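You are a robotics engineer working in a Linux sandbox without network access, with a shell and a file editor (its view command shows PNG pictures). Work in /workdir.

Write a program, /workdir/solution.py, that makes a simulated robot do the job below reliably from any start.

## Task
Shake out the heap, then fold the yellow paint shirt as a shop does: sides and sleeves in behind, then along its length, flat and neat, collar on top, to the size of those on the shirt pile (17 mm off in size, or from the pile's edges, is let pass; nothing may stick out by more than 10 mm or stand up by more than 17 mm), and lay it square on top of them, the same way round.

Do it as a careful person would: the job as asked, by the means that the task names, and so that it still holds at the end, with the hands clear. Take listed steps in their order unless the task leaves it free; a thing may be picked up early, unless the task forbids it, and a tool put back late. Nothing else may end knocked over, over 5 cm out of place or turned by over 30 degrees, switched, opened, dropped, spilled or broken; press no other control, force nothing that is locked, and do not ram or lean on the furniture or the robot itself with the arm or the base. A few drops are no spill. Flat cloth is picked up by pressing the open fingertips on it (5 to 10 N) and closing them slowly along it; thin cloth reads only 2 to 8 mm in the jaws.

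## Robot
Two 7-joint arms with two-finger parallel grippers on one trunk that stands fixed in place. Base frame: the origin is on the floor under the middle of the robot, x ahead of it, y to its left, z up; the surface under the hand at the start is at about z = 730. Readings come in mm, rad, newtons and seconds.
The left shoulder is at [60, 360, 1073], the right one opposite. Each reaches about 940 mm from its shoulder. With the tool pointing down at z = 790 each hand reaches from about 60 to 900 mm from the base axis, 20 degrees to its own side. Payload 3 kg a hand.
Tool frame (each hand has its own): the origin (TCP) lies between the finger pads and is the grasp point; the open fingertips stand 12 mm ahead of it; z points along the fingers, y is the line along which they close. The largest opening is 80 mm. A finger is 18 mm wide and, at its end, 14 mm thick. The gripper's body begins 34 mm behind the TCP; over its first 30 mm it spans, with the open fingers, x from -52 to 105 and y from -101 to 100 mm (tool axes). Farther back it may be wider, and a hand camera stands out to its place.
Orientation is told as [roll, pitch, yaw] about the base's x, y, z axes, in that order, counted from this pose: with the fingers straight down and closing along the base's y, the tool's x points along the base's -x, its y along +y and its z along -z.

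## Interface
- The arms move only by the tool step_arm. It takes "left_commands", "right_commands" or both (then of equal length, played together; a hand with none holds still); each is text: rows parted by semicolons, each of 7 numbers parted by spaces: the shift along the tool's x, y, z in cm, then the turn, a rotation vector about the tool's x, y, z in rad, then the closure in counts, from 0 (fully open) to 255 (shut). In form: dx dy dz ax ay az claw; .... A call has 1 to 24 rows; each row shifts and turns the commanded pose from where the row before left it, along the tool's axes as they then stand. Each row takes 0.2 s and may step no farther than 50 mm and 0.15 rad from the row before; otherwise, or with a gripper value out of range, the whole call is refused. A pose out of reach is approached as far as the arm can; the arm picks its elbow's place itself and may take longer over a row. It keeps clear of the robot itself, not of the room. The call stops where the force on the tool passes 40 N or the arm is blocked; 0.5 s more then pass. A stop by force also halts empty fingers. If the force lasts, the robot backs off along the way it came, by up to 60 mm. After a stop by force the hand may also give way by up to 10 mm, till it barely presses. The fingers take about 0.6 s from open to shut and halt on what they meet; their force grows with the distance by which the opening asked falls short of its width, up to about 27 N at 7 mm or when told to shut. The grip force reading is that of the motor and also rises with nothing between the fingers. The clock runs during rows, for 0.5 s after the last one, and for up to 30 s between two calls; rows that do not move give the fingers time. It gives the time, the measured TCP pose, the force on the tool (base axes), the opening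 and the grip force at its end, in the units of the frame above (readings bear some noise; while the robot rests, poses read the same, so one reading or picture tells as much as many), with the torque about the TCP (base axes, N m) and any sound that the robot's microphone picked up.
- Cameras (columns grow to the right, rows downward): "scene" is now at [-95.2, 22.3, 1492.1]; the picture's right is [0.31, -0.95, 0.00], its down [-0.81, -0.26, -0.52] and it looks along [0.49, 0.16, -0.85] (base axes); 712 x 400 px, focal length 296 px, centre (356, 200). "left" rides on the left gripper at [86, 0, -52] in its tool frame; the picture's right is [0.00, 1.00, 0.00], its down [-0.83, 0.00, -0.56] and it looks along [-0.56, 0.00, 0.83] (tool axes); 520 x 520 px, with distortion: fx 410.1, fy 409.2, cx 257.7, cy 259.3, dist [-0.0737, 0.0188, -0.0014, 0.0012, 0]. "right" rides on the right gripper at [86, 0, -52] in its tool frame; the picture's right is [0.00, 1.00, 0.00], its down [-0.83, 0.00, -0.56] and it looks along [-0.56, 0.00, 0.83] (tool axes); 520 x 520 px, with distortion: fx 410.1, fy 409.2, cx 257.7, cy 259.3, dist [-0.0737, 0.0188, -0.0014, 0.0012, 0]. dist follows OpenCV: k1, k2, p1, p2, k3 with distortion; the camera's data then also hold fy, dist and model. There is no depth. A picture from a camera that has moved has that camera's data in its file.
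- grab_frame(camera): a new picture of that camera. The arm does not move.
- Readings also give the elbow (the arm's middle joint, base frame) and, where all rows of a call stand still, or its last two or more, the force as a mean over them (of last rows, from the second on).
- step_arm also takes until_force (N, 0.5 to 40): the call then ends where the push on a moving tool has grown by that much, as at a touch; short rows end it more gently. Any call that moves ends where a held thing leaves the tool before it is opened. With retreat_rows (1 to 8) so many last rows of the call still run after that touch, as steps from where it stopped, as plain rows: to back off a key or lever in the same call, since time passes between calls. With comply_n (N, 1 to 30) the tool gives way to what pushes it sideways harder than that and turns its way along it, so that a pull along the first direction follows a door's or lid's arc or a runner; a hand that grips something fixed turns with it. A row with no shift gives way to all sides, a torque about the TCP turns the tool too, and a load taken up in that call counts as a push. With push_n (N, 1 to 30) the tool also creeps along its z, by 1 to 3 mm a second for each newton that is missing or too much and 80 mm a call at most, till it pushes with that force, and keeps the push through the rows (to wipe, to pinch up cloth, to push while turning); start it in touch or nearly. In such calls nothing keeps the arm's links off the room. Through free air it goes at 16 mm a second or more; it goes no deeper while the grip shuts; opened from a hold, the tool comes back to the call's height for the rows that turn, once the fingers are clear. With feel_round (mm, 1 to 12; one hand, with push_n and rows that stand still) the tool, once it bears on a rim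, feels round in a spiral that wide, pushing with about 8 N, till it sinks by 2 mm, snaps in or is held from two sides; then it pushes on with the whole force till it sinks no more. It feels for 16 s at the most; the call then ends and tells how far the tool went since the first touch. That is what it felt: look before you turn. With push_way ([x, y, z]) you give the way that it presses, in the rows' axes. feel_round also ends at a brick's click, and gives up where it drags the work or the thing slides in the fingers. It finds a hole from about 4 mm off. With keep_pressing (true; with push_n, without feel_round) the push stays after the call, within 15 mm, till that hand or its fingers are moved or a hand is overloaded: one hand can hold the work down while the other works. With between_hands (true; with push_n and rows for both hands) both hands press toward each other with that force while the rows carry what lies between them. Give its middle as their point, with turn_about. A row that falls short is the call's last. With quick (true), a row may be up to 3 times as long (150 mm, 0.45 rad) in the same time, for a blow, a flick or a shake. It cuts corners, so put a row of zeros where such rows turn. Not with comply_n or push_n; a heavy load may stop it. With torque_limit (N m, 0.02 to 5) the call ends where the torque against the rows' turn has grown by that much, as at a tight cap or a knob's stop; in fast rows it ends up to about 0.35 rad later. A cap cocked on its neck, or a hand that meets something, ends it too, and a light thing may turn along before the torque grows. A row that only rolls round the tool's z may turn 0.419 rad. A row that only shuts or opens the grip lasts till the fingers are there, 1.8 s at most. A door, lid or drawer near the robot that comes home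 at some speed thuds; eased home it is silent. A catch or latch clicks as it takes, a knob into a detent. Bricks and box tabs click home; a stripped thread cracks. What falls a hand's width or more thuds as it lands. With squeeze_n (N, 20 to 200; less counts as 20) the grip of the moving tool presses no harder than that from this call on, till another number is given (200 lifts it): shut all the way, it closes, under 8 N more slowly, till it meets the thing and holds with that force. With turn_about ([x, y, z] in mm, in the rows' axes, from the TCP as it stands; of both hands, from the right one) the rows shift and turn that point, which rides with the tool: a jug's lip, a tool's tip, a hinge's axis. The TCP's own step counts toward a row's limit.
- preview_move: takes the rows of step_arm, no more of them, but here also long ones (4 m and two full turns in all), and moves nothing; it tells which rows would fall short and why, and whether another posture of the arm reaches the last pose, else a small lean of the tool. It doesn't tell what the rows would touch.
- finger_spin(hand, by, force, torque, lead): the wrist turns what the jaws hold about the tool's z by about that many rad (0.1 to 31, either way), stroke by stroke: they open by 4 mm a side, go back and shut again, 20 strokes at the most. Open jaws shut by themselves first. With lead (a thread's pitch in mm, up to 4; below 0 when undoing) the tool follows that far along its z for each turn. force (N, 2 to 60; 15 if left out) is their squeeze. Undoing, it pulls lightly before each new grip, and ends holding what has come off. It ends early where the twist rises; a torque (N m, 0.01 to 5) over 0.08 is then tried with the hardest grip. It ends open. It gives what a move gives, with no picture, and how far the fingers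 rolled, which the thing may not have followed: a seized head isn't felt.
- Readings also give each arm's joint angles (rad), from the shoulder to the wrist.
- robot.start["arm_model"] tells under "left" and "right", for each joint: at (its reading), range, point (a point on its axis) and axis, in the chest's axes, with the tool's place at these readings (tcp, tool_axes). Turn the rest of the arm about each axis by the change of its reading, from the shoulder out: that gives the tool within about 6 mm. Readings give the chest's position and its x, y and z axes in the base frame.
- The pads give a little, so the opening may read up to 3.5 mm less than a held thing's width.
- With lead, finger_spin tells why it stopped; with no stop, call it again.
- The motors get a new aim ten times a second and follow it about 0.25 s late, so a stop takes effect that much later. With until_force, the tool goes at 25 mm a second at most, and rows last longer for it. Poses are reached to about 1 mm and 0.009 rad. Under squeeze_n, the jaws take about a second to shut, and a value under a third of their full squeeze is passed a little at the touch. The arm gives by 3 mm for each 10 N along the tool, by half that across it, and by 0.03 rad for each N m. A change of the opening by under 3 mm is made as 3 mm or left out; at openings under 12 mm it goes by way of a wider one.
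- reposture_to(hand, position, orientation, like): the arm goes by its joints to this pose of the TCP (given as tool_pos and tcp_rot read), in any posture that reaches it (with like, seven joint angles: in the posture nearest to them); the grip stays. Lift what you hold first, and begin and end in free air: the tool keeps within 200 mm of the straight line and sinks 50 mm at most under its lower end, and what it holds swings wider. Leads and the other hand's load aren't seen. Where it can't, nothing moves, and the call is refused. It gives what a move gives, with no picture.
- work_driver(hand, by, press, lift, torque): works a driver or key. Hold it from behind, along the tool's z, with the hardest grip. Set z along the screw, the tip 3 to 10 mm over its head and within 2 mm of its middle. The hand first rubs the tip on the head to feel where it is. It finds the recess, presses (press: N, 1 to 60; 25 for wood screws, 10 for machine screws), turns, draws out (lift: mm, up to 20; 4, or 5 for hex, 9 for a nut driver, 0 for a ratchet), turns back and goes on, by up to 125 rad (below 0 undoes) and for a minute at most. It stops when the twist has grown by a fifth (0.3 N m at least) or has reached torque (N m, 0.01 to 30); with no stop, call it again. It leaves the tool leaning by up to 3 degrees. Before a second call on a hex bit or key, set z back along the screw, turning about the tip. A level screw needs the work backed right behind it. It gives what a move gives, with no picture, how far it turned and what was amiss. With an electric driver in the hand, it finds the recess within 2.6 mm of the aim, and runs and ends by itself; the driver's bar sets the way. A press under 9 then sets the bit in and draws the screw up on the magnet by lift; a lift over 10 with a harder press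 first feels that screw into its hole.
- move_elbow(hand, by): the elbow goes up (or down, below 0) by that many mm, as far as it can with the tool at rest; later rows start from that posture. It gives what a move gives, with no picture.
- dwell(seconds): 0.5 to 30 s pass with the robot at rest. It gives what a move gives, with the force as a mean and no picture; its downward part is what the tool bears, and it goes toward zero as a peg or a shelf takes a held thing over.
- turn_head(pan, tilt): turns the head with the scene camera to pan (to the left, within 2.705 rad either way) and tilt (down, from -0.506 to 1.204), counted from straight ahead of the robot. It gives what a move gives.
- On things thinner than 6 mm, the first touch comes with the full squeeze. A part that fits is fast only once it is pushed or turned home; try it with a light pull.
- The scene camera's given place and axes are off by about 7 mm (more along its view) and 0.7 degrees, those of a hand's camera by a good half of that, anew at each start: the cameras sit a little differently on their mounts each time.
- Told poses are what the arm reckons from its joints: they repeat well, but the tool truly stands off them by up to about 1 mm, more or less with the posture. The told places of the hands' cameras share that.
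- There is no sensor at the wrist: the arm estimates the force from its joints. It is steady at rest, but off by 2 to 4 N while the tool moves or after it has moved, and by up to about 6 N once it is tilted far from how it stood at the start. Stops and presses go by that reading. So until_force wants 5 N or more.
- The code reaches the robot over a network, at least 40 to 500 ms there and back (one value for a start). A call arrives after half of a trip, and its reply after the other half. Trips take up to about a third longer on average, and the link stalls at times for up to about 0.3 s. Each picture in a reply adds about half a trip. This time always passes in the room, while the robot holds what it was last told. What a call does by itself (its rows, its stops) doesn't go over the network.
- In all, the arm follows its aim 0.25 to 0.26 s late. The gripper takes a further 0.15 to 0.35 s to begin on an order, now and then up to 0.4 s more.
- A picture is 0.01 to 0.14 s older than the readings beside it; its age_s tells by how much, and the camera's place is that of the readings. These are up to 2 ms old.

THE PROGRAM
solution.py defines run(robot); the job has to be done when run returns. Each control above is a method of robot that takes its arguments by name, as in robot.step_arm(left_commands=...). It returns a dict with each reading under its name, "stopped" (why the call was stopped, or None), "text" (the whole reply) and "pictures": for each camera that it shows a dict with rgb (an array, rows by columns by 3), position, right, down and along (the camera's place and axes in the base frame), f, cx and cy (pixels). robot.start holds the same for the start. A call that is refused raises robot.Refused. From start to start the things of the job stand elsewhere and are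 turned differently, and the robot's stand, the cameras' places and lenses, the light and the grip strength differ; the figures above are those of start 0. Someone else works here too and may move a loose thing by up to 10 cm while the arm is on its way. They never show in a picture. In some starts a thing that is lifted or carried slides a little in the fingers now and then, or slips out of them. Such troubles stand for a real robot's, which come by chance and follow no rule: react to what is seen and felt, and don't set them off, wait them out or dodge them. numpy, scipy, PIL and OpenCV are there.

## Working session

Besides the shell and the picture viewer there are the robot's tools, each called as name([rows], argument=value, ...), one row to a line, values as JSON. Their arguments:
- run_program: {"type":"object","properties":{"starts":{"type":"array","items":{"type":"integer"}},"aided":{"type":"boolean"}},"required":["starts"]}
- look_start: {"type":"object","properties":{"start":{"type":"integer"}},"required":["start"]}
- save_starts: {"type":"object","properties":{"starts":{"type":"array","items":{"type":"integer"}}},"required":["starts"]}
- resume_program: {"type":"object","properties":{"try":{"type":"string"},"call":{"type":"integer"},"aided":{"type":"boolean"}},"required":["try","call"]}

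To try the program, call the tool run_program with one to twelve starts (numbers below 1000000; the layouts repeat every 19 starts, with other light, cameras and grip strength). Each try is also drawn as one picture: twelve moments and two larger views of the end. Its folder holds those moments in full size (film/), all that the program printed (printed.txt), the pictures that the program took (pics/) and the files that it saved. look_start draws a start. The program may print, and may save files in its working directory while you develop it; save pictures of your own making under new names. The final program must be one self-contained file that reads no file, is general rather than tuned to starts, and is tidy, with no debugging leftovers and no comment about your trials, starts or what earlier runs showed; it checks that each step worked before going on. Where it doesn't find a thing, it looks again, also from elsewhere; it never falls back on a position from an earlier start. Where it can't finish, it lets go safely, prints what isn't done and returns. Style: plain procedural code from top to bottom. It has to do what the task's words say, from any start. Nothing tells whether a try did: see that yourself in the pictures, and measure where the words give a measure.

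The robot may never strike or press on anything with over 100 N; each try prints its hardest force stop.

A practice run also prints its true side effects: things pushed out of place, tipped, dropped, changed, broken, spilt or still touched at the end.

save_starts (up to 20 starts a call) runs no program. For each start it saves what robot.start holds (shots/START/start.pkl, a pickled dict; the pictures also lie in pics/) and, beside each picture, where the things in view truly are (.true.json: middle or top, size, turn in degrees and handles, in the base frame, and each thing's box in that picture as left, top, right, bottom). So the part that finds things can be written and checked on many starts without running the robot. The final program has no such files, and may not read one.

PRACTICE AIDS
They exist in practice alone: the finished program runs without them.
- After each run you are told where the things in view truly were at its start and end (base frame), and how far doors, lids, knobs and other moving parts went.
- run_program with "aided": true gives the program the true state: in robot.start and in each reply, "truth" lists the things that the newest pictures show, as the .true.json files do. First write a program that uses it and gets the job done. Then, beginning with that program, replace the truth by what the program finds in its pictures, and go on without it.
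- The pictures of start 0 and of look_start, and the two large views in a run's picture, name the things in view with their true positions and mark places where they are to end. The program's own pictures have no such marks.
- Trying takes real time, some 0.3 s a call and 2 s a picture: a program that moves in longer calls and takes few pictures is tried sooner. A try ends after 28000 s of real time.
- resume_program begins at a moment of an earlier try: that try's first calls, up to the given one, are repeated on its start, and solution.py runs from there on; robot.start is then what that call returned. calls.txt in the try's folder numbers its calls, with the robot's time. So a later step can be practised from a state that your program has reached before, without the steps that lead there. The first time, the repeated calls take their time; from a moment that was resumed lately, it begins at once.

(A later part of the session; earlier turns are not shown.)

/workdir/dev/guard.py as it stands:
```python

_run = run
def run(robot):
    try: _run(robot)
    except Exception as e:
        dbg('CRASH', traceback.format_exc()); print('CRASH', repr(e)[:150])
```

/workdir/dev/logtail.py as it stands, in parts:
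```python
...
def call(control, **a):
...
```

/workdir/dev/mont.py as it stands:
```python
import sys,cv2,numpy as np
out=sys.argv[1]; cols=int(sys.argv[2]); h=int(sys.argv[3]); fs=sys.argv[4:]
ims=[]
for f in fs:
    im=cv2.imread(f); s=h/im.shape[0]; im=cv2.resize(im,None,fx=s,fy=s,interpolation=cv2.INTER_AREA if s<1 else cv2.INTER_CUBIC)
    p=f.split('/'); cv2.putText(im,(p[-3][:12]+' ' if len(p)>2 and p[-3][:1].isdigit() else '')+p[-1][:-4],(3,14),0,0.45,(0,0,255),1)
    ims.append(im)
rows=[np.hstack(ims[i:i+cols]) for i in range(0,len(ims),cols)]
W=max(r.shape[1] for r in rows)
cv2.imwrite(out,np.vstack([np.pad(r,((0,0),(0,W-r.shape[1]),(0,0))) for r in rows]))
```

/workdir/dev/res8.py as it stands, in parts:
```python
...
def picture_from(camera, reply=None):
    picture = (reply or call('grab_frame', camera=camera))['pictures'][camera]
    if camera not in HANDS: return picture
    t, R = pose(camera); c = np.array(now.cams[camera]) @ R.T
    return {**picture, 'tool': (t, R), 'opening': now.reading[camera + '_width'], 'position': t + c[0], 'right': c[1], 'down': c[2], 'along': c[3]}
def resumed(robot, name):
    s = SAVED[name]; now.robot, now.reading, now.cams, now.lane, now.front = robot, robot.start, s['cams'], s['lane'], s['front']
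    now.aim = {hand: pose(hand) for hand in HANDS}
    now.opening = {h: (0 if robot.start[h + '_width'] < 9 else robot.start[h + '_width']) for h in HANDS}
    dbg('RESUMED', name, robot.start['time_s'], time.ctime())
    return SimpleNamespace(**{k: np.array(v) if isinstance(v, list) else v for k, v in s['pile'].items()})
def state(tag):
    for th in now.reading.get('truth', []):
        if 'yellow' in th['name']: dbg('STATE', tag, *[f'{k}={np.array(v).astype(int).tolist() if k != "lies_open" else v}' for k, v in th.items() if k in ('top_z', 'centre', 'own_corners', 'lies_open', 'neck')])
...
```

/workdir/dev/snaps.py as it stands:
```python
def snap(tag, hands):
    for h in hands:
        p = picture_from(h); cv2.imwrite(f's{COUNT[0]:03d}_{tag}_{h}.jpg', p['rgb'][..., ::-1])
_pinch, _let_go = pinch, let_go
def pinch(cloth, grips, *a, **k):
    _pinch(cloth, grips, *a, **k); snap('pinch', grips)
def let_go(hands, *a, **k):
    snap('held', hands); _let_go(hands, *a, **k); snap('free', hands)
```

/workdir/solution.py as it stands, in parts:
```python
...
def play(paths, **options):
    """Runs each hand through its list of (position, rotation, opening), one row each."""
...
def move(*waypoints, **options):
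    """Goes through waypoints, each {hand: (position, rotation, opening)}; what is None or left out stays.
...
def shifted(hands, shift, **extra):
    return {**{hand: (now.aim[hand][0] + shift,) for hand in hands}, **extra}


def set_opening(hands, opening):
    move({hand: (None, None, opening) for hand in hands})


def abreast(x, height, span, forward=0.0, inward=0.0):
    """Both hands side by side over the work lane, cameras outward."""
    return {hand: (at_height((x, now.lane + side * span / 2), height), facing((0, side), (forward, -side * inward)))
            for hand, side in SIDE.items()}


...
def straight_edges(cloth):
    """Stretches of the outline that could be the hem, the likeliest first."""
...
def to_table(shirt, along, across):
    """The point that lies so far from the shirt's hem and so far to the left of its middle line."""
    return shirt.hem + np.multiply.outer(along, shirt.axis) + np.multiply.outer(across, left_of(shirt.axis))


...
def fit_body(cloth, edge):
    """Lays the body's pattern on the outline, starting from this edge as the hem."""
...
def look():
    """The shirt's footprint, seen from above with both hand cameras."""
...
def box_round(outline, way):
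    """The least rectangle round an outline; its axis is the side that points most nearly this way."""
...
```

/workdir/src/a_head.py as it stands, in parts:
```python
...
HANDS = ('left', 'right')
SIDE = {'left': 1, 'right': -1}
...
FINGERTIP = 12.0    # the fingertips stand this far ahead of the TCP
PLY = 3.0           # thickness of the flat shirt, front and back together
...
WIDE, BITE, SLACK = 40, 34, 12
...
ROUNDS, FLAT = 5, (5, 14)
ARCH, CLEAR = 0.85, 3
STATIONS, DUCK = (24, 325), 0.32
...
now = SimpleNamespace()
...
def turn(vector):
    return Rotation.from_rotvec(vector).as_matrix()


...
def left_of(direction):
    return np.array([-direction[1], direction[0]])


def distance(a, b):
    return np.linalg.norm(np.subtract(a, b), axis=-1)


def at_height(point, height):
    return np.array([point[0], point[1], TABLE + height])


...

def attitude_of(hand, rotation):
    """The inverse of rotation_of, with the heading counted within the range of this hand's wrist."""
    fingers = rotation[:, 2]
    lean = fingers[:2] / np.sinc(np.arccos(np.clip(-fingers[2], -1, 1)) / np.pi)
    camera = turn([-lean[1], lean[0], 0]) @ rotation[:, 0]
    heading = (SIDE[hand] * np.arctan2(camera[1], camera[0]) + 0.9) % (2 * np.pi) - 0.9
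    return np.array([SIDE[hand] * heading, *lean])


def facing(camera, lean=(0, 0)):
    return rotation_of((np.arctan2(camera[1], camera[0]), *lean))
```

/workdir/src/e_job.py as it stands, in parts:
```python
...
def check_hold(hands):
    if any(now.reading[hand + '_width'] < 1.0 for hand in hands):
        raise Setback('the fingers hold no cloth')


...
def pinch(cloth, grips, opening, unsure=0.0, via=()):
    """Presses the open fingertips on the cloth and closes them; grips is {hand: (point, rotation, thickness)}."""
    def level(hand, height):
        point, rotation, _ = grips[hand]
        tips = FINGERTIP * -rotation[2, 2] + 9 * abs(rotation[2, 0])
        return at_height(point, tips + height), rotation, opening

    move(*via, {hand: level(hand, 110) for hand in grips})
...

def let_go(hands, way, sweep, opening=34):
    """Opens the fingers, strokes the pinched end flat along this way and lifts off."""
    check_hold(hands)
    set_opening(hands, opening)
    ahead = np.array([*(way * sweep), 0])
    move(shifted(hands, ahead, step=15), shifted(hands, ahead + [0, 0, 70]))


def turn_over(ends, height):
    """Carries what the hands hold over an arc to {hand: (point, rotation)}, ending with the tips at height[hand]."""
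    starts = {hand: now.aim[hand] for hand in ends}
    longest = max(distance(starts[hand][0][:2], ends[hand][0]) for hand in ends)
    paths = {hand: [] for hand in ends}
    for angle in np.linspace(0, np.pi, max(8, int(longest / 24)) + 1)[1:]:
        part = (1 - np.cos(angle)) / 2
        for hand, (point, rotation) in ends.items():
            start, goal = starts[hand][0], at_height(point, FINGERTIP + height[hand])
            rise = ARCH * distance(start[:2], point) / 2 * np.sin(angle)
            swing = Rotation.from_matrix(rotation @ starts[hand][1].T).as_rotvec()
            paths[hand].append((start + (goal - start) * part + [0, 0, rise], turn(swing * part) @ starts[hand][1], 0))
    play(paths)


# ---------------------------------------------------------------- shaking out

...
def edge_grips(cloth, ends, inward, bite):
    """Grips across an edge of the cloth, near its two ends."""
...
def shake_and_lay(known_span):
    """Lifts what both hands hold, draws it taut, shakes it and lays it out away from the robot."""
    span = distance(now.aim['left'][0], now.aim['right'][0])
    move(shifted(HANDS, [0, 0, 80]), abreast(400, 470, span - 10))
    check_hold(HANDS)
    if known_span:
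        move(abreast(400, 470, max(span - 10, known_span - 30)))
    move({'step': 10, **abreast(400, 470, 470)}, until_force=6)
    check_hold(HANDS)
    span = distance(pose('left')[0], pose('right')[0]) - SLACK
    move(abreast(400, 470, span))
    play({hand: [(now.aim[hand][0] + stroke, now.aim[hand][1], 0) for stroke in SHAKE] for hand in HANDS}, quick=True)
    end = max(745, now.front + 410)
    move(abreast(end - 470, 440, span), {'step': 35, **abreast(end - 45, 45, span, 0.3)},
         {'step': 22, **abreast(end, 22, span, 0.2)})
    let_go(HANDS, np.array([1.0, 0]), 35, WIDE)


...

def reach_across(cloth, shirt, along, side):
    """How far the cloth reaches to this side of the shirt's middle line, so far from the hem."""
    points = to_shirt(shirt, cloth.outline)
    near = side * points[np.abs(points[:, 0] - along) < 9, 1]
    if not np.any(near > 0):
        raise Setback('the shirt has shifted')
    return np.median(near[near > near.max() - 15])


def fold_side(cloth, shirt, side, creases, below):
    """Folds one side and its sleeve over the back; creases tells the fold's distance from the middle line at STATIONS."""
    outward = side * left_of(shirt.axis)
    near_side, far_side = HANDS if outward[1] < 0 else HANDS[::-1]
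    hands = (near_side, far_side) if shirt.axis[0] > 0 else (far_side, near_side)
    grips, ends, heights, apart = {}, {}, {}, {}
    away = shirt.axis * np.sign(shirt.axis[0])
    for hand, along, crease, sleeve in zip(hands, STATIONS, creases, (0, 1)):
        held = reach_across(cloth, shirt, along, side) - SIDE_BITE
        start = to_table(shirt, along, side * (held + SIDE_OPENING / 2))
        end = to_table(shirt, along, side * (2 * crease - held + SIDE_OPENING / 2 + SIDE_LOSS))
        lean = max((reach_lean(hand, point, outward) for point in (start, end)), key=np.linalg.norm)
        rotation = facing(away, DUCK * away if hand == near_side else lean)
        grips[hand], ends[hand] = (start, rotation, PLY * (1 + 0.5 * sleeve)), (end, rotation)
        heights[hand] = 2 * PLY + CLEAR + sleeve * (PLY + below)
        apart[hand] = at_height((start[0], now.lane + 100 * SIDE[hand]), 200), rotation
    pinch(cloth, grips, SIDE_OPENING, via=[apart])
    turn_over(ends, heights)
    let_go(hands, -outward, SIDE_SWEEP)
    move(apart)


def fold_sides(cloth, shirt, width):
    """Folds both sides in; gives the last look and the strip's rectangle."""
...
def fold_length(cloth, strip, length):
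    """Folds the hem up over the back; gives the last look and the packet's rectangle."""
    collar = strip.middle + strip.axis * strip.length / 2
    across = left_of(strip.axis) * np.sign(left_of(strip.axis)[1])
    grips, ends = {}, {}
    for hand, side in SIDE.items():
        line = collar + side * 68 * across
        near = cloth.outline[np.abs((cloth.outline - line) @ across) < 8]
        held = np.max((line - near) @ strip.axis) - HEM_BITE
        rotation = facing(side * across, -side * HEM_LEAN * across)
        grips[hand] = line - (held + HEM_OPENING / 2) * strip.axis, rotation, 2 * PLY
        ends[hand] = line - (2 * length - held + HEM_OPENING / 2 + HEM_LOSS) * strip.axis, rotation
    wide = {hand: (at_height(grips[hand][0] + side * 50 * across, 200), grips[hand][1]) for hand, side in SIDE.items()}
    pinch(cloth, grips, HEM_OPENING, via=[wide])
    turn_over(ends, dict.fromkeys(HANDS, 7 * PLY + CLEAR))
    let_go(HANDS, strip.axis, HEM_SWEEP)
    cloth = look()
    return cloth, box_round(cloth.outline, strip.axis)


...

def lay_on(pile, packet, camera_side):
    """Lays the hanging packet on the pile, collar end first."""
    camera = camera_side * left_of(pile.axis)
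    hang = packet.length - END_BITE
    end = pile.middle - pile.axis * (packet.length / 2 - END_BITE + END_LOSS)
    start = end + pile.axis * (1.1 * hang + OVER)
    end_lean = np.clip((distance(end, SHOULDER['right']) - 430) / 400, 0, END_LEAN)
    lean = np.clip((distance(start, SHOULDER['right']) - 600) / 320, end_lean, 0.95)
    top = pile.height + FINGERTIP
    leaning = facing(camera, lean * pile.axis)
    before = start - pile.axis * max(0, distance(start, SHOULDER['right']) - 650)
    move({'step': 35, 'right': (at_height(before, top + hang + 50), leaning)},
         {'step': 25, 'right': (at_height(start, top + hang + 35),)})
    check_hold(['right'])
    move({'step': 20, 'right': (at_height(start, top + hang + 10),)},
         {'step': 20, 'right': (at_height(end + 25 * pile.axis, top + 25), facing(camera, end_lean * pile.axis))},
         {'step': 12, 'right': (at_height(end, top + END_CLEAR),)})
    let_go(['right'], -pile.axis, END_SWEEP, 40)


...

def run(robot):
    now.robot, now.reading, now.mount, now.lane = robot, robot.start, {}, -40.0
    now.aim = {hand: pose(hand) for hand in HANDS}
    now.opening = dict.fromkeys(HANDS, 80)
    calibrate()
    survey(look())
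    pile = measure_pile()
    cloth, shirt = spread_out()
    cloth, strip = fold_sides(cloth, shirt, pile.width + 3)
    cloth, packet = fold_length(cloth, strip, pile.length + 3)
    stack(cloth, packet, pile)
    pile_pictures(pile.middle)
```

```bash
cd /workdir && head -3 runs/010_start30/calls.txt && wc -l runs/010_start30/calls.txt && cp -r src /tmp/src_v8 && python - <<'E'
import re
s=open('src/e_job.py').read()
a=s.index('def let_go'); b=s.index('def turn_over')
s=s[:a]+'''def let_go(hands, way, sweep, opening=SLIT):
    """Opens the fingers a little and draws them off the held edge along this way, so that it falls flat."""
    check_hold(hands)
    set_opening(hands, opening)
    ahead = np.array([*(way * sweep), 0])
    move(shifted(hands, ahead, step=12), shifted(hands, ahead + [0, 0, 70]))


'''+s[b:]
a=s.index('def turn_over'); b=s.index('# ---------------------------------------------------------------- shaking out')
s=s[:a]+'''def turn_over(ends):
    """Carries what the hands hold over an arc to {hand: pose}."""
    starts = {hand: now.aim[hand] for hand in ends}
    longest = max(distance(starts[hand][0], ends[hand][0]) for hand in ends)
    paths = {hand: [] for hand in ends}
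    for angle in np.linspace(0, np.pi, max(8, int(longest / 24)) + 1)[1:]:
        part = (1 - np.cos(angle)) / 2
        for hand, (goal, rotation) in ends.items():
            start = starts[hand][0]
            rise = ARCH * distance(start, goal) / 2 * np.sin(angle)
            swing = Rotation.from_matrix(rotation @ starts[hand][1].T).as_rotvec()
            paths[hand].append((start + (goal - start) * part + [0, 0, rise], turn(swing * part) @ starts[hand][1], 0))
    play(paths)


'''+s[b:]
s=s.replace('''        point, rotation, _ = grips[hand]
        tips = FINGERTIP * -rotation[2, 2] + 9 * abs(rotation[2, 0])
        return at_height(point, tips + height), rotation, opening
''','''        point, rotation, _ = grips[hand]
        return *tips_at(point, height, rotation), opening
''')
s=s.replace('''    end = max(745, now.front + 410)
    move(abreast(end - 470, 440, span), {'step': 35, **abreast(end - 45, 45, span, 0.3)},
         {'step': 22, **abreast(end, 22, span, 0.2)})
    let_go(HANDS, np.array([1.0, 0]), 35, WIDE)''','''    end = max(715, now.front + 410)
    move(abreast(end - 470, 440, span), {'step': 35, **abreast(end - 45, 45, span, 0.15)},
         {'step': 22, **abreast(end, 19, span, 0.15)})
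    let_go(HANDS, np.array([1.0, 0]), LAY_SWEEP)''')
s=s.replace('''def reach_across(''','''def smooth_sleeve(shirt, side):
    """Strokes a sleeve outward with one hand while the other holds the shirt down."""
    outward = side * left_of(shirt.axis)
    stroking, holding = HANDS if outward[1] > 0 else HANDS[::-1]
    rotation = facing(outward, 0.2 * outward + [0.15, 0])

    def both(along, across, height, held):
        return {'step': 45 if height > 20 else 14,
                stroking: (*tips_at(to_table(shirt, along, side * across), height, rotation), 0),
                holding: (*tips_at(to_table(shirt, 350, -30 * side), held, facing(-outward, 0.2 * outward)), 0)}

    move(both(348, 125, 90, 90), both(348, 125, 25, 22), both(348, 125, STROKE, -1), both(310, 262, STROKE, -1),
         both(310, 262, 90, 90))


def reach_across(''')
s=s.replace("grips, ends, heights, apart = {}, {}, {}, {}","grips, ends, apart = {}, {}, {}")
s=s.replace('''        rotation = facing(away, DUCK * away if hand == near_side else lean)
        grips[hand], ends[hand] = (start, rotation, PLY * (1 + 0.5 * sleeve)), (end, rotation)
        heights[hand] = 2 * PLY + CLEAR + sleeve * (PLY + below)
''','''        lean = DUCK * away if hand == near_side else lean
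        rotation = facing(away, lean)
        grips[hand] = start, rotation, PLY
        ends[hand] = tips_at(end, 2 * PLY + CLEAR + sleeve * below, facing(away, lean + SIDE_LEAN * outward))
''').replace("turn_over(ends, heights)","turn_over(ends)")
s=s.replace('''        ends[hand] = line - (2 * length - held + HEM_OPENING / 2 + HEM_LOSS) * strip.axis, rotation
''','''        end = line - (2 * length - held + HEM_OPENING / 2 + HEM_LOSS) * strip.axis
        ends[hand] = tips_at(end, HEM_HEIGHT, facing(side * across, -side * 0.1 * across - HEM_TILT * strip.axis))
''').replace("turn_over(ends, dict.fromkeys(HANDS, 7 * PLY + CLEAR))","turn_over(ends)")
a=s.index('def lay_on'); b=s.index('def run(')
s=s[:a]+'''def side_by_side(point, height, axis, lean):
    """Both hands' poses for holding the packet's fold, whose middle is at this point."""
    across = left_of(axis)
    return {hand: tips_at(point + side * END_SPAN / 2 * across, height,
                          facing(side * across, lean * axis - side * END_INWARD[hand] * across))
            for hand, side in SIDE.items()}


def pick_up(cloth, packet, clearance):
    """Takes the packet by its fold and lifts it until it hangs."""
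    axis, hang = -packet.axis, packet.length - END_BITE
    fold = packet.middle + axis * (packet.length / 2 - END_BITE + END_OPENING / 2)
    grips = {hand: (place[:2], rotation, 3 * PLY) for hand, (place, rotation) in side_by_side(fold, 0, axis, 0).items()}
    pinch(cloth, grips, END_OPENING, unsure=3)
    arc = [side_by_side(fold - axis * hang * (1 - np.cos(angle)), 10 + hang * np.sin(angle), axis, 0.2 * angle)
           for angle in np.linspace(0, 1.3, 11)[1:]]
    move(*arc, {'step': 25, **side_by_side(fold - axis * hang * 0.8, hang + clearance + 35, axis, 0.3)})
    check_hold(HANDS)


def lay_on(pile, packet):
    """Lays the hanging packet on the pile, collar end first."""
    hang = packet.length - END_BITE
    end = pile.middle - pile.axis * (packet.length / 2 - END_BITE + END_LOSS)
    start = end + pile.axis * (hang + OVER)
    move({'step': 30, **side_by_side(start, pile.height + hang + 35, pile.axis, 0.5)})
    check_hold(HANDS)
    move({'step': 15, **side_by_side(start, pile.height + hang + 8, pile.axis, 0.5)},
         {'step': 20, **side_by_side(end + 25 * pile.axis, pile.height + END_CLEAR + 18, pile.axis, END_LEAN)},
         {'step': 12, **side_by_side(end, pile.height + END_CLEAR, pile.axis, END_LEAN)})
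    let_go(HANDS, -pile.axis, END_SWEEP, END_SLIT)


'''+s[b:]
open('src/e_job.py','w').write(s)
s=open('src/a_head.py').read()
a=s.index('ARCH, CLEAR'); b=s.index('now = ')
s=s[:a]+'''ARCH, CLEAR, SLIT, LAY_SWEEP, STROKE = 0.85, 2, 14, 56, 1.5
STATIONS, DUCK = (24, 325), 0.32
SIDE_OPENING, SIDE_BITE, SIDE_LOSS, SIDE_SWEEP, SIDE_MISS, SIDE_LEAN = 36, 25, 10, 48, 14, 0.0
HEM_OPENING, HEM_BITE, HEM_LOSS, HEM_SWEEP, HEM_LEAN, HEM_TILT, HEM_HEIGHT = 40, 28, 14, 52, 0.25, 0.4, 24
END_OPENING, END_BITE, END_LOSS, END_SWEEP, END_LEAN, END_CLEAR, OVER = 48, 32, 0, 55, 0.5, 16, 15
END_SPAN, END_INWARD, END_SLIT = 130, {'left': 0.25, 'right': 0.0}, 24

'''+s[b:]
s=s.replace('''def attitude_of(''','''def tips_at(point, height, rotation):
    """The pose that puts the fingertips so high over this point of the table."""
    return at_height(point, height + FINGERTIP * -rotation[2, 2] + 9 * abs(rotation[2, 0])), rotation


def attitude_of(''')
open('src/a_head.py','w').write(s)
E
cat > dev/x2.py <<'E'
SIDE_MISS = 999
def scene(tag):
    p = picture_from('scene'); cv2.imwrite(f's{COUNT[0]:03d}_{tag}_scene.jpg', p['rgb'][..., ::-1])
def flat():
    cloth = look(); return cloth, fit_body(cloth, straight_edges(cloth)[0])
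def run(robot):
    if robot.start['time_s'] < 40: return
    pile = resumed(robot, '008_start30')
    cloth = look(); hem = straight_edges(cloth)[0]
    pinch(cloth, edge_grips(cloth, hem.ends, hem.inward, BITE), WIDE); shake_and_lay(0)
    cloth, shirt = flat(); state('flat')
    smooth_sleeve(shirt, 1)
    cloth, shirt = flat(); state('sleeve')
    cloth, strip = fold_sides(cloth, shirt, pile.width + 3); state('strip')
    cloth, packet = fold_length(cloth, strip, pile.length + 3); state('packet')
    call('turn_head', pan=0.0, tilt=0.9)
    pick_up(cloth, packet, 0); scene('hang'); state('hang')
    lay_on(SimpleNamespace(middle=np.array([580., -100]), axis=np.array([1., 0]), height=0), packet)
    box_round(look().outline, np.array([1., 0])); state('laid')
E
cat > dev/mk.sh <<'E'
#!/bin/bash
# usage: mk.sh files...  : development build
cd /workdir; cat src/[a-e]_*.py "$@" dev/guard.py > solution.py; python -m py_compile solution.py
E
chmod +x dev/mk.sh; dev/mk.sh dev/res8.py dev/logtail.py dev/snaps.py dev/x2.py
```

```text
1 2.8 s step_arm
2 3.0 s grab_frame
3 3.2 s grab_frame
93 runs/010_start30/calls.txt
```

resume_program(try="008_start30", call=44, aided=true)

```text
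start 30: the program ran to its end; ended at 210 s after 113 calls; force stops 0; side effects: none; picture: runs/012_start30/film.png
truly, at the start (base frame, mm): yellow paint shirt middle [391.0, 127.0, 762.0], its own corners (two of the hem, then the upper outer ends) [[312.0, 123.0, 731.0], [384.0, 132.0, 731.0], [440.0, 29.0, 731.0], [336.0, 204.0, 731.0]], the middle of its top edge [475.0, 105.0, 735.0], 20% lying open
truly, at the end (base frame, mm): yellow paint shirt middle [586.0, -96.0, 744.0], its own corners (two of the hem, then the upper outer ends) [[657.0, -50.0, 733.0], [652.0, -175.0, 738.0], [626.0, -97.0, 750.0], [605.0, -114.0, 743.0]], the middle of its top edge [712.0, -83.0, 732.0], 32% lying open
```

```bash
cd /workdir; grep -E "STATE|!|CRASH|box_round|fit_body" runs/012_start30/log.txt | cut -c1-300; python dev/looks.py /tmp/l.png 012 0.8 1 30; python - <<'E'
from PIL import Image
import numpy as np
a=np.array(Image.open('/tmp/l.png')); w=a.shape[1]//2
Image.fromarray(np.vstack([a[:,:w],a[:,w:2*w]])).save('/tmp/l.png')
E
ls runs/012_start30
```

```text
     ! stopped in row 4 (right hand): the force on the tool changed by as much as was asked; the commanded pose now lies on the row's line, as far along as the tool got
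RES fit_body {'hem': [800.1, 11.2], 'axis': [-1.0, -0.006], 'miss': 1.7, 'worst': 3.9}
STATE flat centre=[578, 14, 735] top_z=759 own_corners=[[800, 170, 747], [799, -137, 742], [514, -185, 736], [500, 183, 731]] lies_open=0.93 neck=[377, 11, 732]
RES fit_body {'hem': [799.7, 10.7], 'axis': [-1.0, -0.013], 'miss': 2.2, 'worst': 6.0}
STATE sleeve centre=[576, 11, 735] top_z=760 own_corners=[[793, 171, 747], [797, -139, 742], [510, -189, 736], [498, 182, 733]] lies_open=0.91 neck=[383, 1, 740]
RES box_round {'middle': [591.0, -7.5], 'axis': [-1.0, -0.0], 'length': 438.0, 'width': 193.0}
STATE strip centre=[583, -4, 738] top_z=775 own_corners=[[805, 35, 752], [797, -25, 745], [507, 8, 737], [512, -24, 751]] lies_open=0.52 neck=[388, 6, 733]
RES box_round {'middle': [503.1, -13.5], 'axis': [-1.0, -0.016], 'length': 232.3, 'width': 193.6}
STATE packet centre=[520, -8, 743] top_z=776 own_corners=[[424, 30, 753], [429, -34, 737], [522, 2, 737], [528, -30, 747]] lies_open=0.28 neck=[402, -1, 734]
STATE hang centre=[453, -11, 874] top_z=981 own_corners=[[437, 37, 787], [444, -79, 782], [467, -6, 855], [443, -29, 863]] lies_open=0.09 neck=[467, -4, 749]
RES box_round {'middle': [598.5, -100.3], 'axis': [0.999, 0.039], 'length': 249.9, 'width': 207.5}
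STATE laid centre=[586, -96, 744] top_z=762 own_corners=[[657, -50, 733], [652, -175, 738], [626, -97, 750], [605, -114, 743]] lies_open=0.32 neck=[712, -83, 732]
01_look.pkl
02_look.pkl
03_look.pkl
04_look.pkl
05_look.pkl
06_look.pkl
07_look.pkl
calls.txt
film
film.png
log.txt
pics
printed.txt
s010_pinch_left.jpg
s011_pinch_right.jpg
s017_held_left.jpg
s018_held_right.jpg
s021_free_left.jpg
s022_free_right.jpg
s037_pinch_right.jpg
s038_pinch_left.jpg
s040_held_right.jpg
s041_held_left.jpg
s044_free_right.jpg
s045_free_left.jpg
s055_pinch_left.jpg
s056_pinch_right.jpg
s058_held_left.jpg
s059_held_right.jpg
s062_free_left.jpg
s063_free_right.jpg
s075_pinch_left.jpg
s076_pinch_right.jpg
s078_held_left.jpg
s079_held_right.jpg
s082_free_left.jpg
s083_free_right.jpg
s097_pinch_left.jpg
s098_pinch_right.jpg
s100_hang_scene.jpg
s103_held_left.jpg
s104_held_right.jpg
s107_free_left.jpg
s108_free_right.jpg
solution.py
```

View /tmp/l.png

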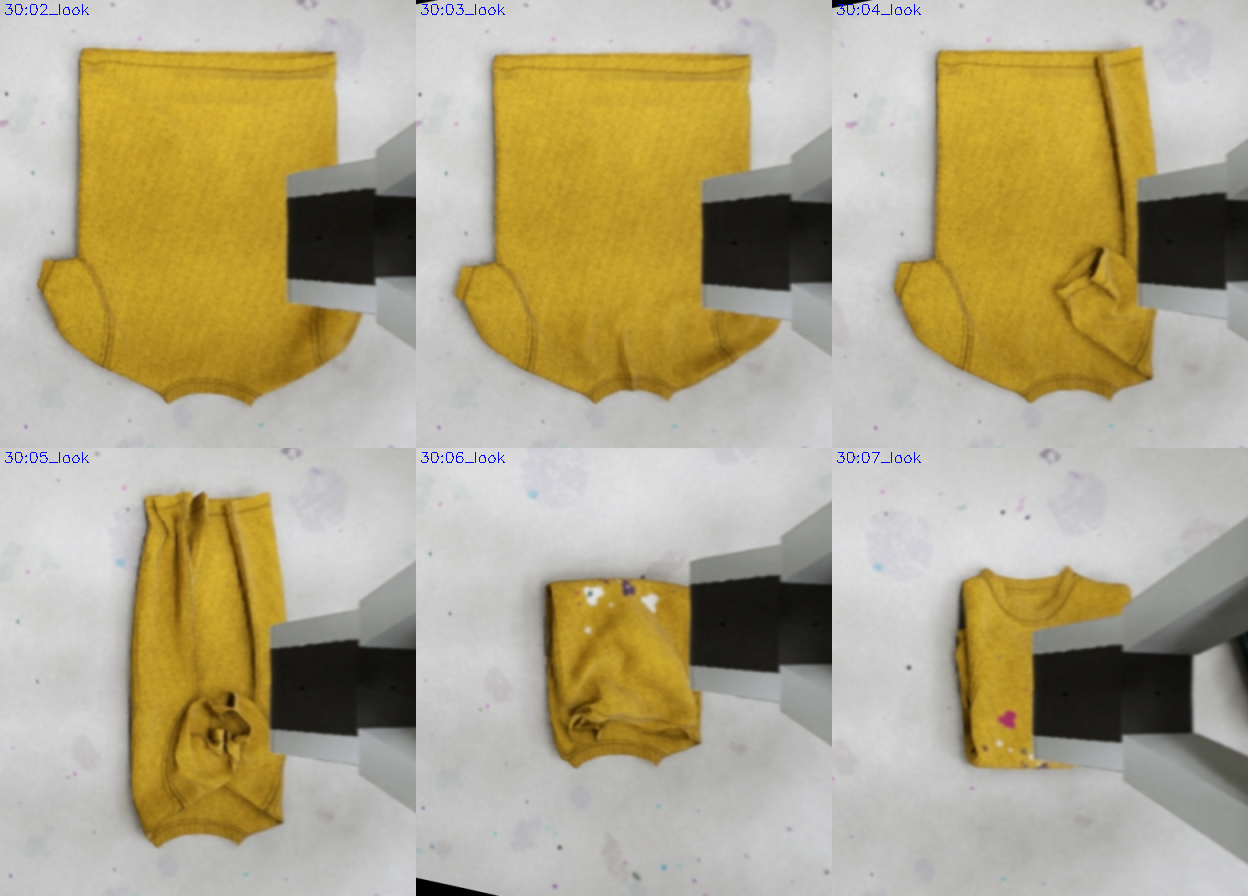

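```bash
cd /workdir && python dev/mont.py /tmp/m.jpg 7 270 runs/012_start30/s0*.jpg runs/012_start30/s10[3-8]*.jpg; ls runs/012_start30/film
```

```text
00_0s.png
01_20s.png
02_31s.png
03_52s.png
04_65s.png
05_87s.png
06_104s.png
07_127s.png
08_143s.png
09_170s.png
10_183s.png
11_210s.png
```

View /tmp/m.jpg

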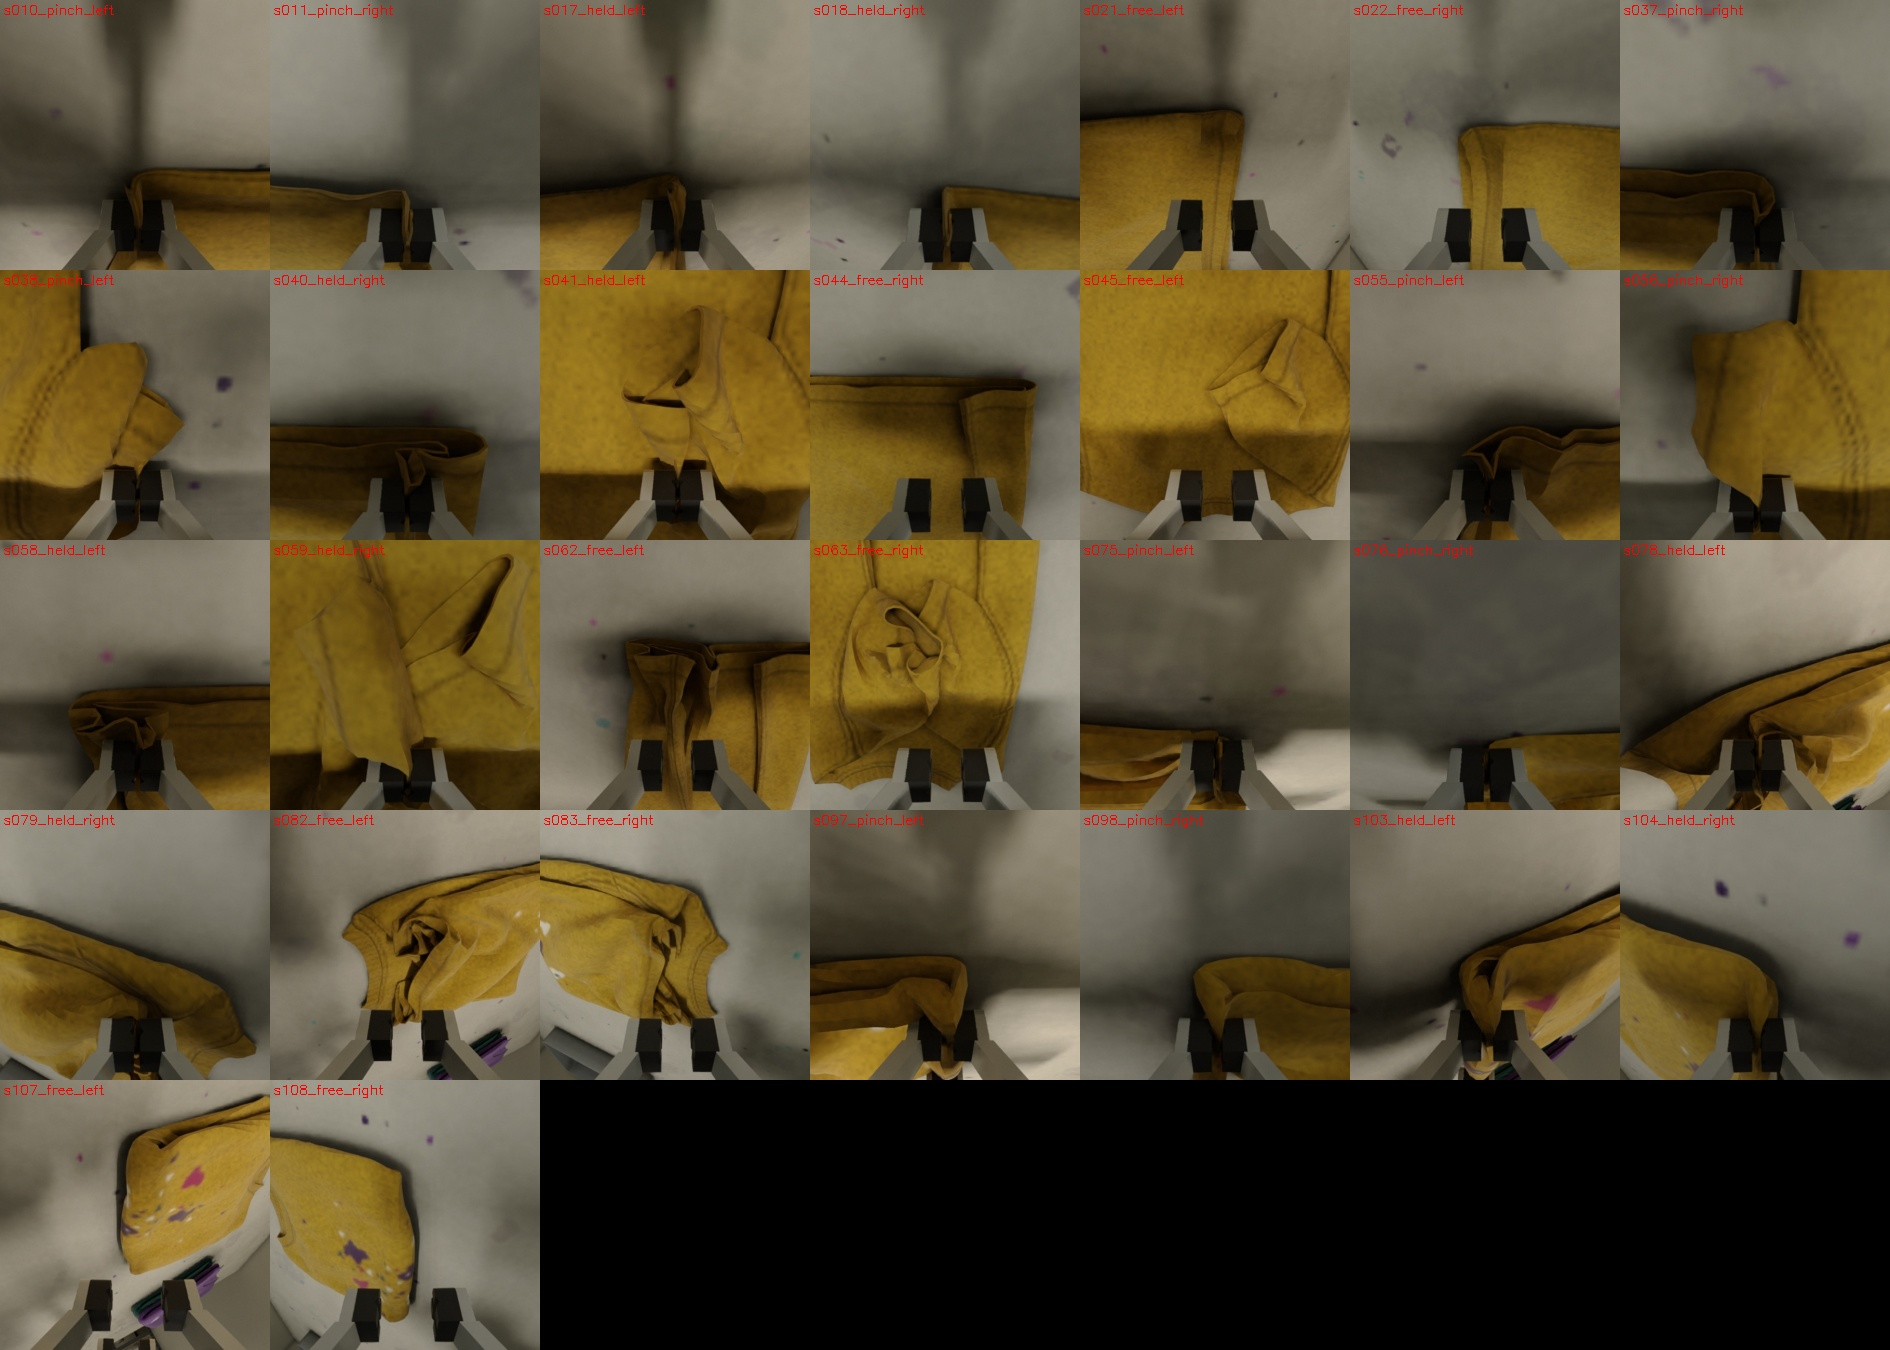

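View /workdir/runs/012_start30/film.png

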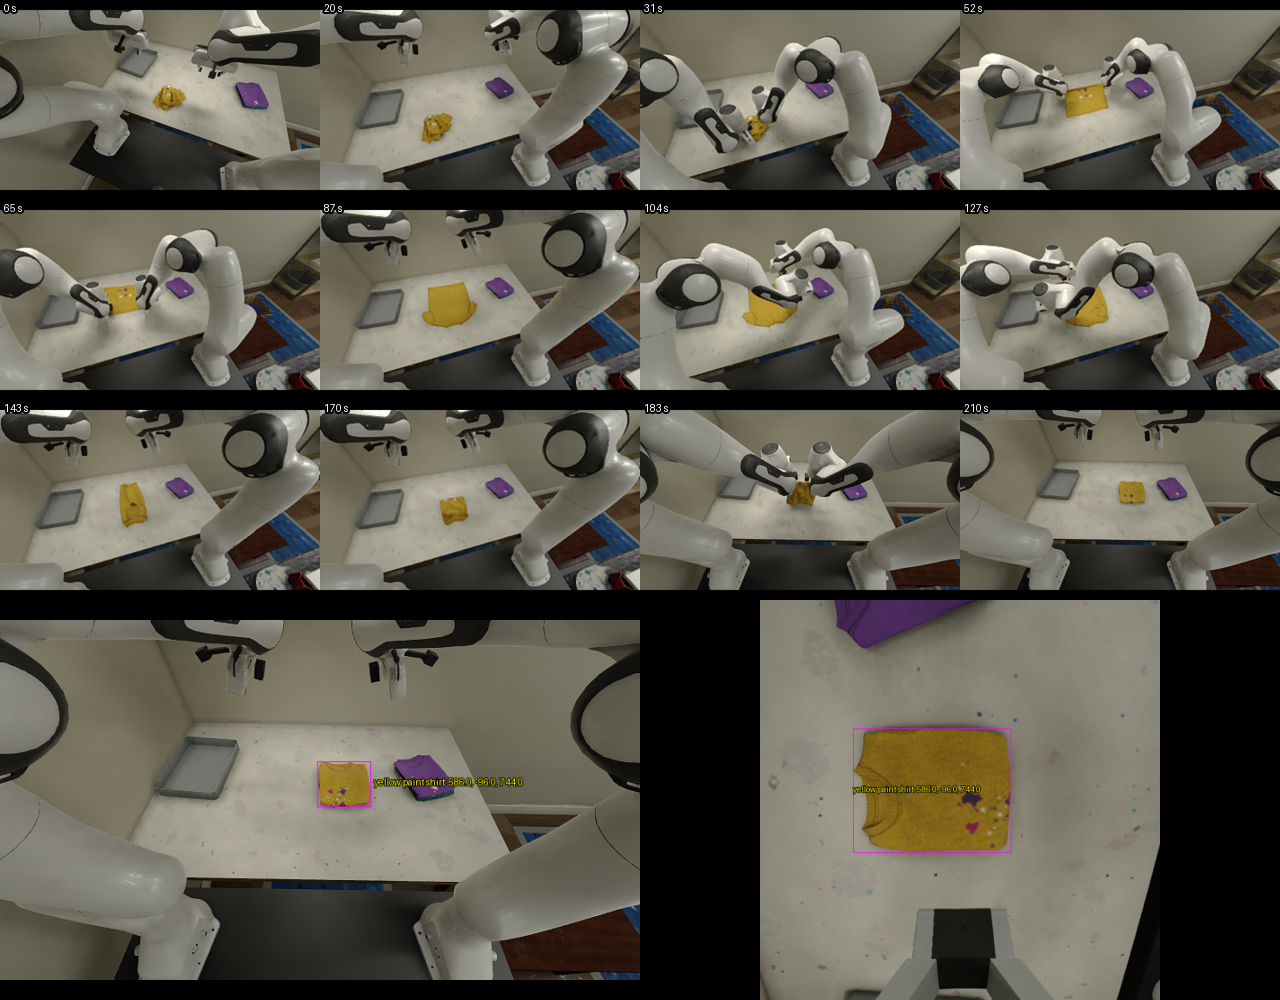

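```bash
cd /workdir && grep -E "^\[" runs/012_start30/log.txt | awk '{print $1,$2,$3,$4,$5,$6}' | sed -n '1p;14,27p;66,70p;84,88p;113p'; wc -l runs/012_start30/calls.txt
cat > dev/x3.py <<'E'
def scene(tag):
    p = picture_from('scene'); cv2.imwrite(f's{COUNT[0]:03d}_{tag}_scene.jpg', p['rgb'][..., ::-1])
def flat():
    cloth = look(); return cloth, fit_body(cloth, straight_edges(cloth)[0])
def drop(way, opening=50):
    snap('held', HANDS); set_opening(HANDS, opening); state('opened')
    move(shifted(HANDS, np.array([way * 30, 0, 30]), step=20), shifted(HANDS, np.array([way * 30, 0, 90]))); snap('free', HANDS)
def run(robot):
    if robot.start['time_s'] < 40: return
    pile = resumed(robot, '008_start30'); call('turn_head', pan=0.0, tilt=0.9)
    cloth, shirt = flat()
    ends = to_table(shirt, np.full(2, 392), np.array([1, -1]) * 145)
    pinch(cloth, edge_grips(cloth, ends, -shirt.axis, 26), WIDE)
    span = distance(now.aim['left'][0], now.aim['right'][0])
    move(shifted(HANDS, [20, 0, 70]), abreast(520, 300, span, 0.1), abreast(700, 440, span, 0.2)); scene('hang'); state('hang')
    move({'step': 25, **abreast(775, 410, span, 0.3)}, {'step': 20, **abreast(775, 380, span, 0.3)},
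         {'step': 30, **abreast(450, 85, span, 0.8)}, {'step': 15, **abreast(400, 55, span, 0.8)}); state('laid')
    drop(-1); cloth, shirt = flat(); state('by shoulders')
    pinch(cloth, edge_grips(cloth, to_table(shirt, np.zeros(2), np.array([160, -160])), shirt.axis, 24), WIDE)
    span = distance(now.aim['left'][0], now.aim['right'][0])
    move(shifted(HANDS, [-20, 0, 70]), abreast(600, 300, span), abreast(400, 470, span)); scene('hang2')
    move(abreast(250, 440, span), {'step': 35, **abreast(650, 85, span, -0.4)}, {'step': 20, **abreast(685, 60, span, -0.45)}); state('laid')
    drop(1); cloth, shirt = flat(); state('by hem')
E
dev/mk.sh dev/res8.py dev/logtail.py dev/snaps.py dev/x3.py
```

```text
[1] t=60.0 real=296 step_arm _run_code>look>hands_up 
[14] t=73.4 real=363 step_arm _run_module_as_main>_run_code>shake_and_lay 
[15] t=74.8 real=372 step_arm _run_module_as_main>_run_code>shake_and_lay 
[16] t=80.3 real=404 step_arm _run_module_as_main>_run_code>shake_and_lay 
[17] t=80.3 real=407 grab_frame left let_go>snap>picture_from
[18] t=80.3 real=409 grab_frame right let_go>snap>picture_from
[19] t=81.7 real=418 step_arm let_go>let_go>set_opening 
[20] t=83.8 real=430 step_arm shake_and_lay>let_go>let_go 
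[21] t=83.8 real=433 grab_frame left let_go>snap>picture_from
[22] t=83.8 real=436 grab_frame right let_go>snap>picture_from
[23] t=87.4 real=439 step_arm flat>look>hands_up 
[24] t=87.4 real=441 grab_frame left flat>look>picture_from
[25] t=87.4 real=442 grab_frame right flat>look>picture_from
[26] t=93.7 real=456 step_arm _run_module_as_main>_run_code>smooth_sleeve 
[27] t=95.0 real=460 step_arm _run_module_as_main>_run_code>smooth_sleeve 
[66] t=142.6 real=603 grab_frame left fold_sides>look>picture_from
[67] t=142.6 real=604 grab_frame right fold_sides>look>picture_from
[68] t=147.0 real=606 step_arm fold_length>pinch>pinch 
[69] t=147.0 real=608 grab_frame left pinch>check_unmoved>picture_from
[70] t=147.0 real=609 grab_frame right pinch>check_unmoved>picture_from
[84] t=163.5 real=684 step_arm fold_length>look>hands_up 
[85] t=166.3 real=686 reposture_to look>hands_up>set_posture 
[86] t=170.0 real=689 reposture_to look>hands_up>set_posture 
[87] t=170.0 real=691 grab_frame left fold_length>look>picture_from
[88] t=170.0 real=692 grab_frame right fold_length>look>picture_from
[113] t=209.9 real=888 grab_frame right _run_code>look>picture_from
157 runs/012_start30/calls.txt
```

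resume_program(try="012_start30", call=69, aided=true)

```text
start 30: the program ran to its end; ended at 145 s after 46 calls; force stops 0; side effects: none; picture: runs/013_start30/film.png
truly, at the start (base frame, mm): yellow paint shirt middle [391.0, 127.0, 762.0], its own corners (two of the hem, then the upper outer ends) [[312.0, 123.0, 731.0], [384.0, 132.0, 731.0], [440.0, 29.0, 731.0], [336.0, 204.0, 731.0]], the middle of its top edge [475.0, 105.0, 735.0], 20% lying open
truly, at the end (base frame, mm): yellow paint shirt middle [479.0, 15.0, 735.0], its own corners (two of the hem, then the upper outer ends) [[706.0, 171.0, 740.0], [706.0, -143.0, 741.0], [406.0, -151.0, 736.0], [376.0, 177.0, 731.0]], the middle of its top edge [277.0, 13.0, 732.0], 94% lying open
```

```bash
cd /workdir; grep -E "STATE|!|CRASH|box_round|fit_body" runs/013_start30/log.txt | cut -c1-300; python dev/looks.py /tmp/l.png 013 1 0 30; python dev/mont.py /tmp/m.jpg 6 280 runs/013_start30/s0*.jpg; python dev/mont.py /tmp/lm.jpg 1 700 /tmp/l.png /tmp/m.jpg
```

```text
RES fit_body {'hem': [800.9, 10.7], 'axis': [-1.0, -0.005], 'miss': 1.7, 'worst': 4.4}
STATE hang centre=[717, 19, 996] top_z=1169 own_corners=[[771, 170, 782], [776, -103, 779], [709, -159, 1053], [668, 210, 1084]] lies_open=0.19 neck=[671, 11, 1144]
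STATE laid centre=[562, 18, 741] top_z=786 own_corners=[[785, 179, 744], [788, -127, 743], [496, -171, 736], [456, 183, 731]] lies_open=0.89 neck=[386, 11, 750]
STATE opened centre=[560, 19, 735] top_z=761 own_corners=[[785, 179, 744], [788, -127, 743], [498, -172, 736], [455, 184, 731]] lies_open=0.94 neck=[361, 12, 732]
RES fit_body {'hem': [782.4, 18.5], 'axis': [-1.0, -0.017], 'miss': 2.2, 'worst': 6.0}
STATE by shoulders centre=[560, 19, 735] top_z=761 own_corners=[[785, 179, 744], [788, -127, 743], [498, -172, 736], [455, 184, 731]] lies_open=0.94 neck=[361, 12, 732]
STATE laid centre=[478, 14, 740] top_z=795 own_corners=[[686, 166, 790], [686, -136, 793], [406, -151, 736], [376, 177, 731]] lies_open=0.92 neck=[278, 13, 732]
STATE opened centre=[479, 15, 735] top_z=762 own_corners=[[706, 171, 740], [706, -143, 741], [406, -151, 736], [376, 177, 731]] lies_open=0.94 neck=[277, 13, 732]
RES fit_body {'hem': [701.0, 10.8], 'axis': [-1.0, 0.007], 'miss': 2.8, 'worst': 5.7}
STATE by hem centre=[479, 15, 735] top_z=762 own_corners=[[706, 171, 740], [706, -143, 741], [406, -151, 736], [376, 177, 731]] lies_open=0.94 neck=[277, 13, 732]
```

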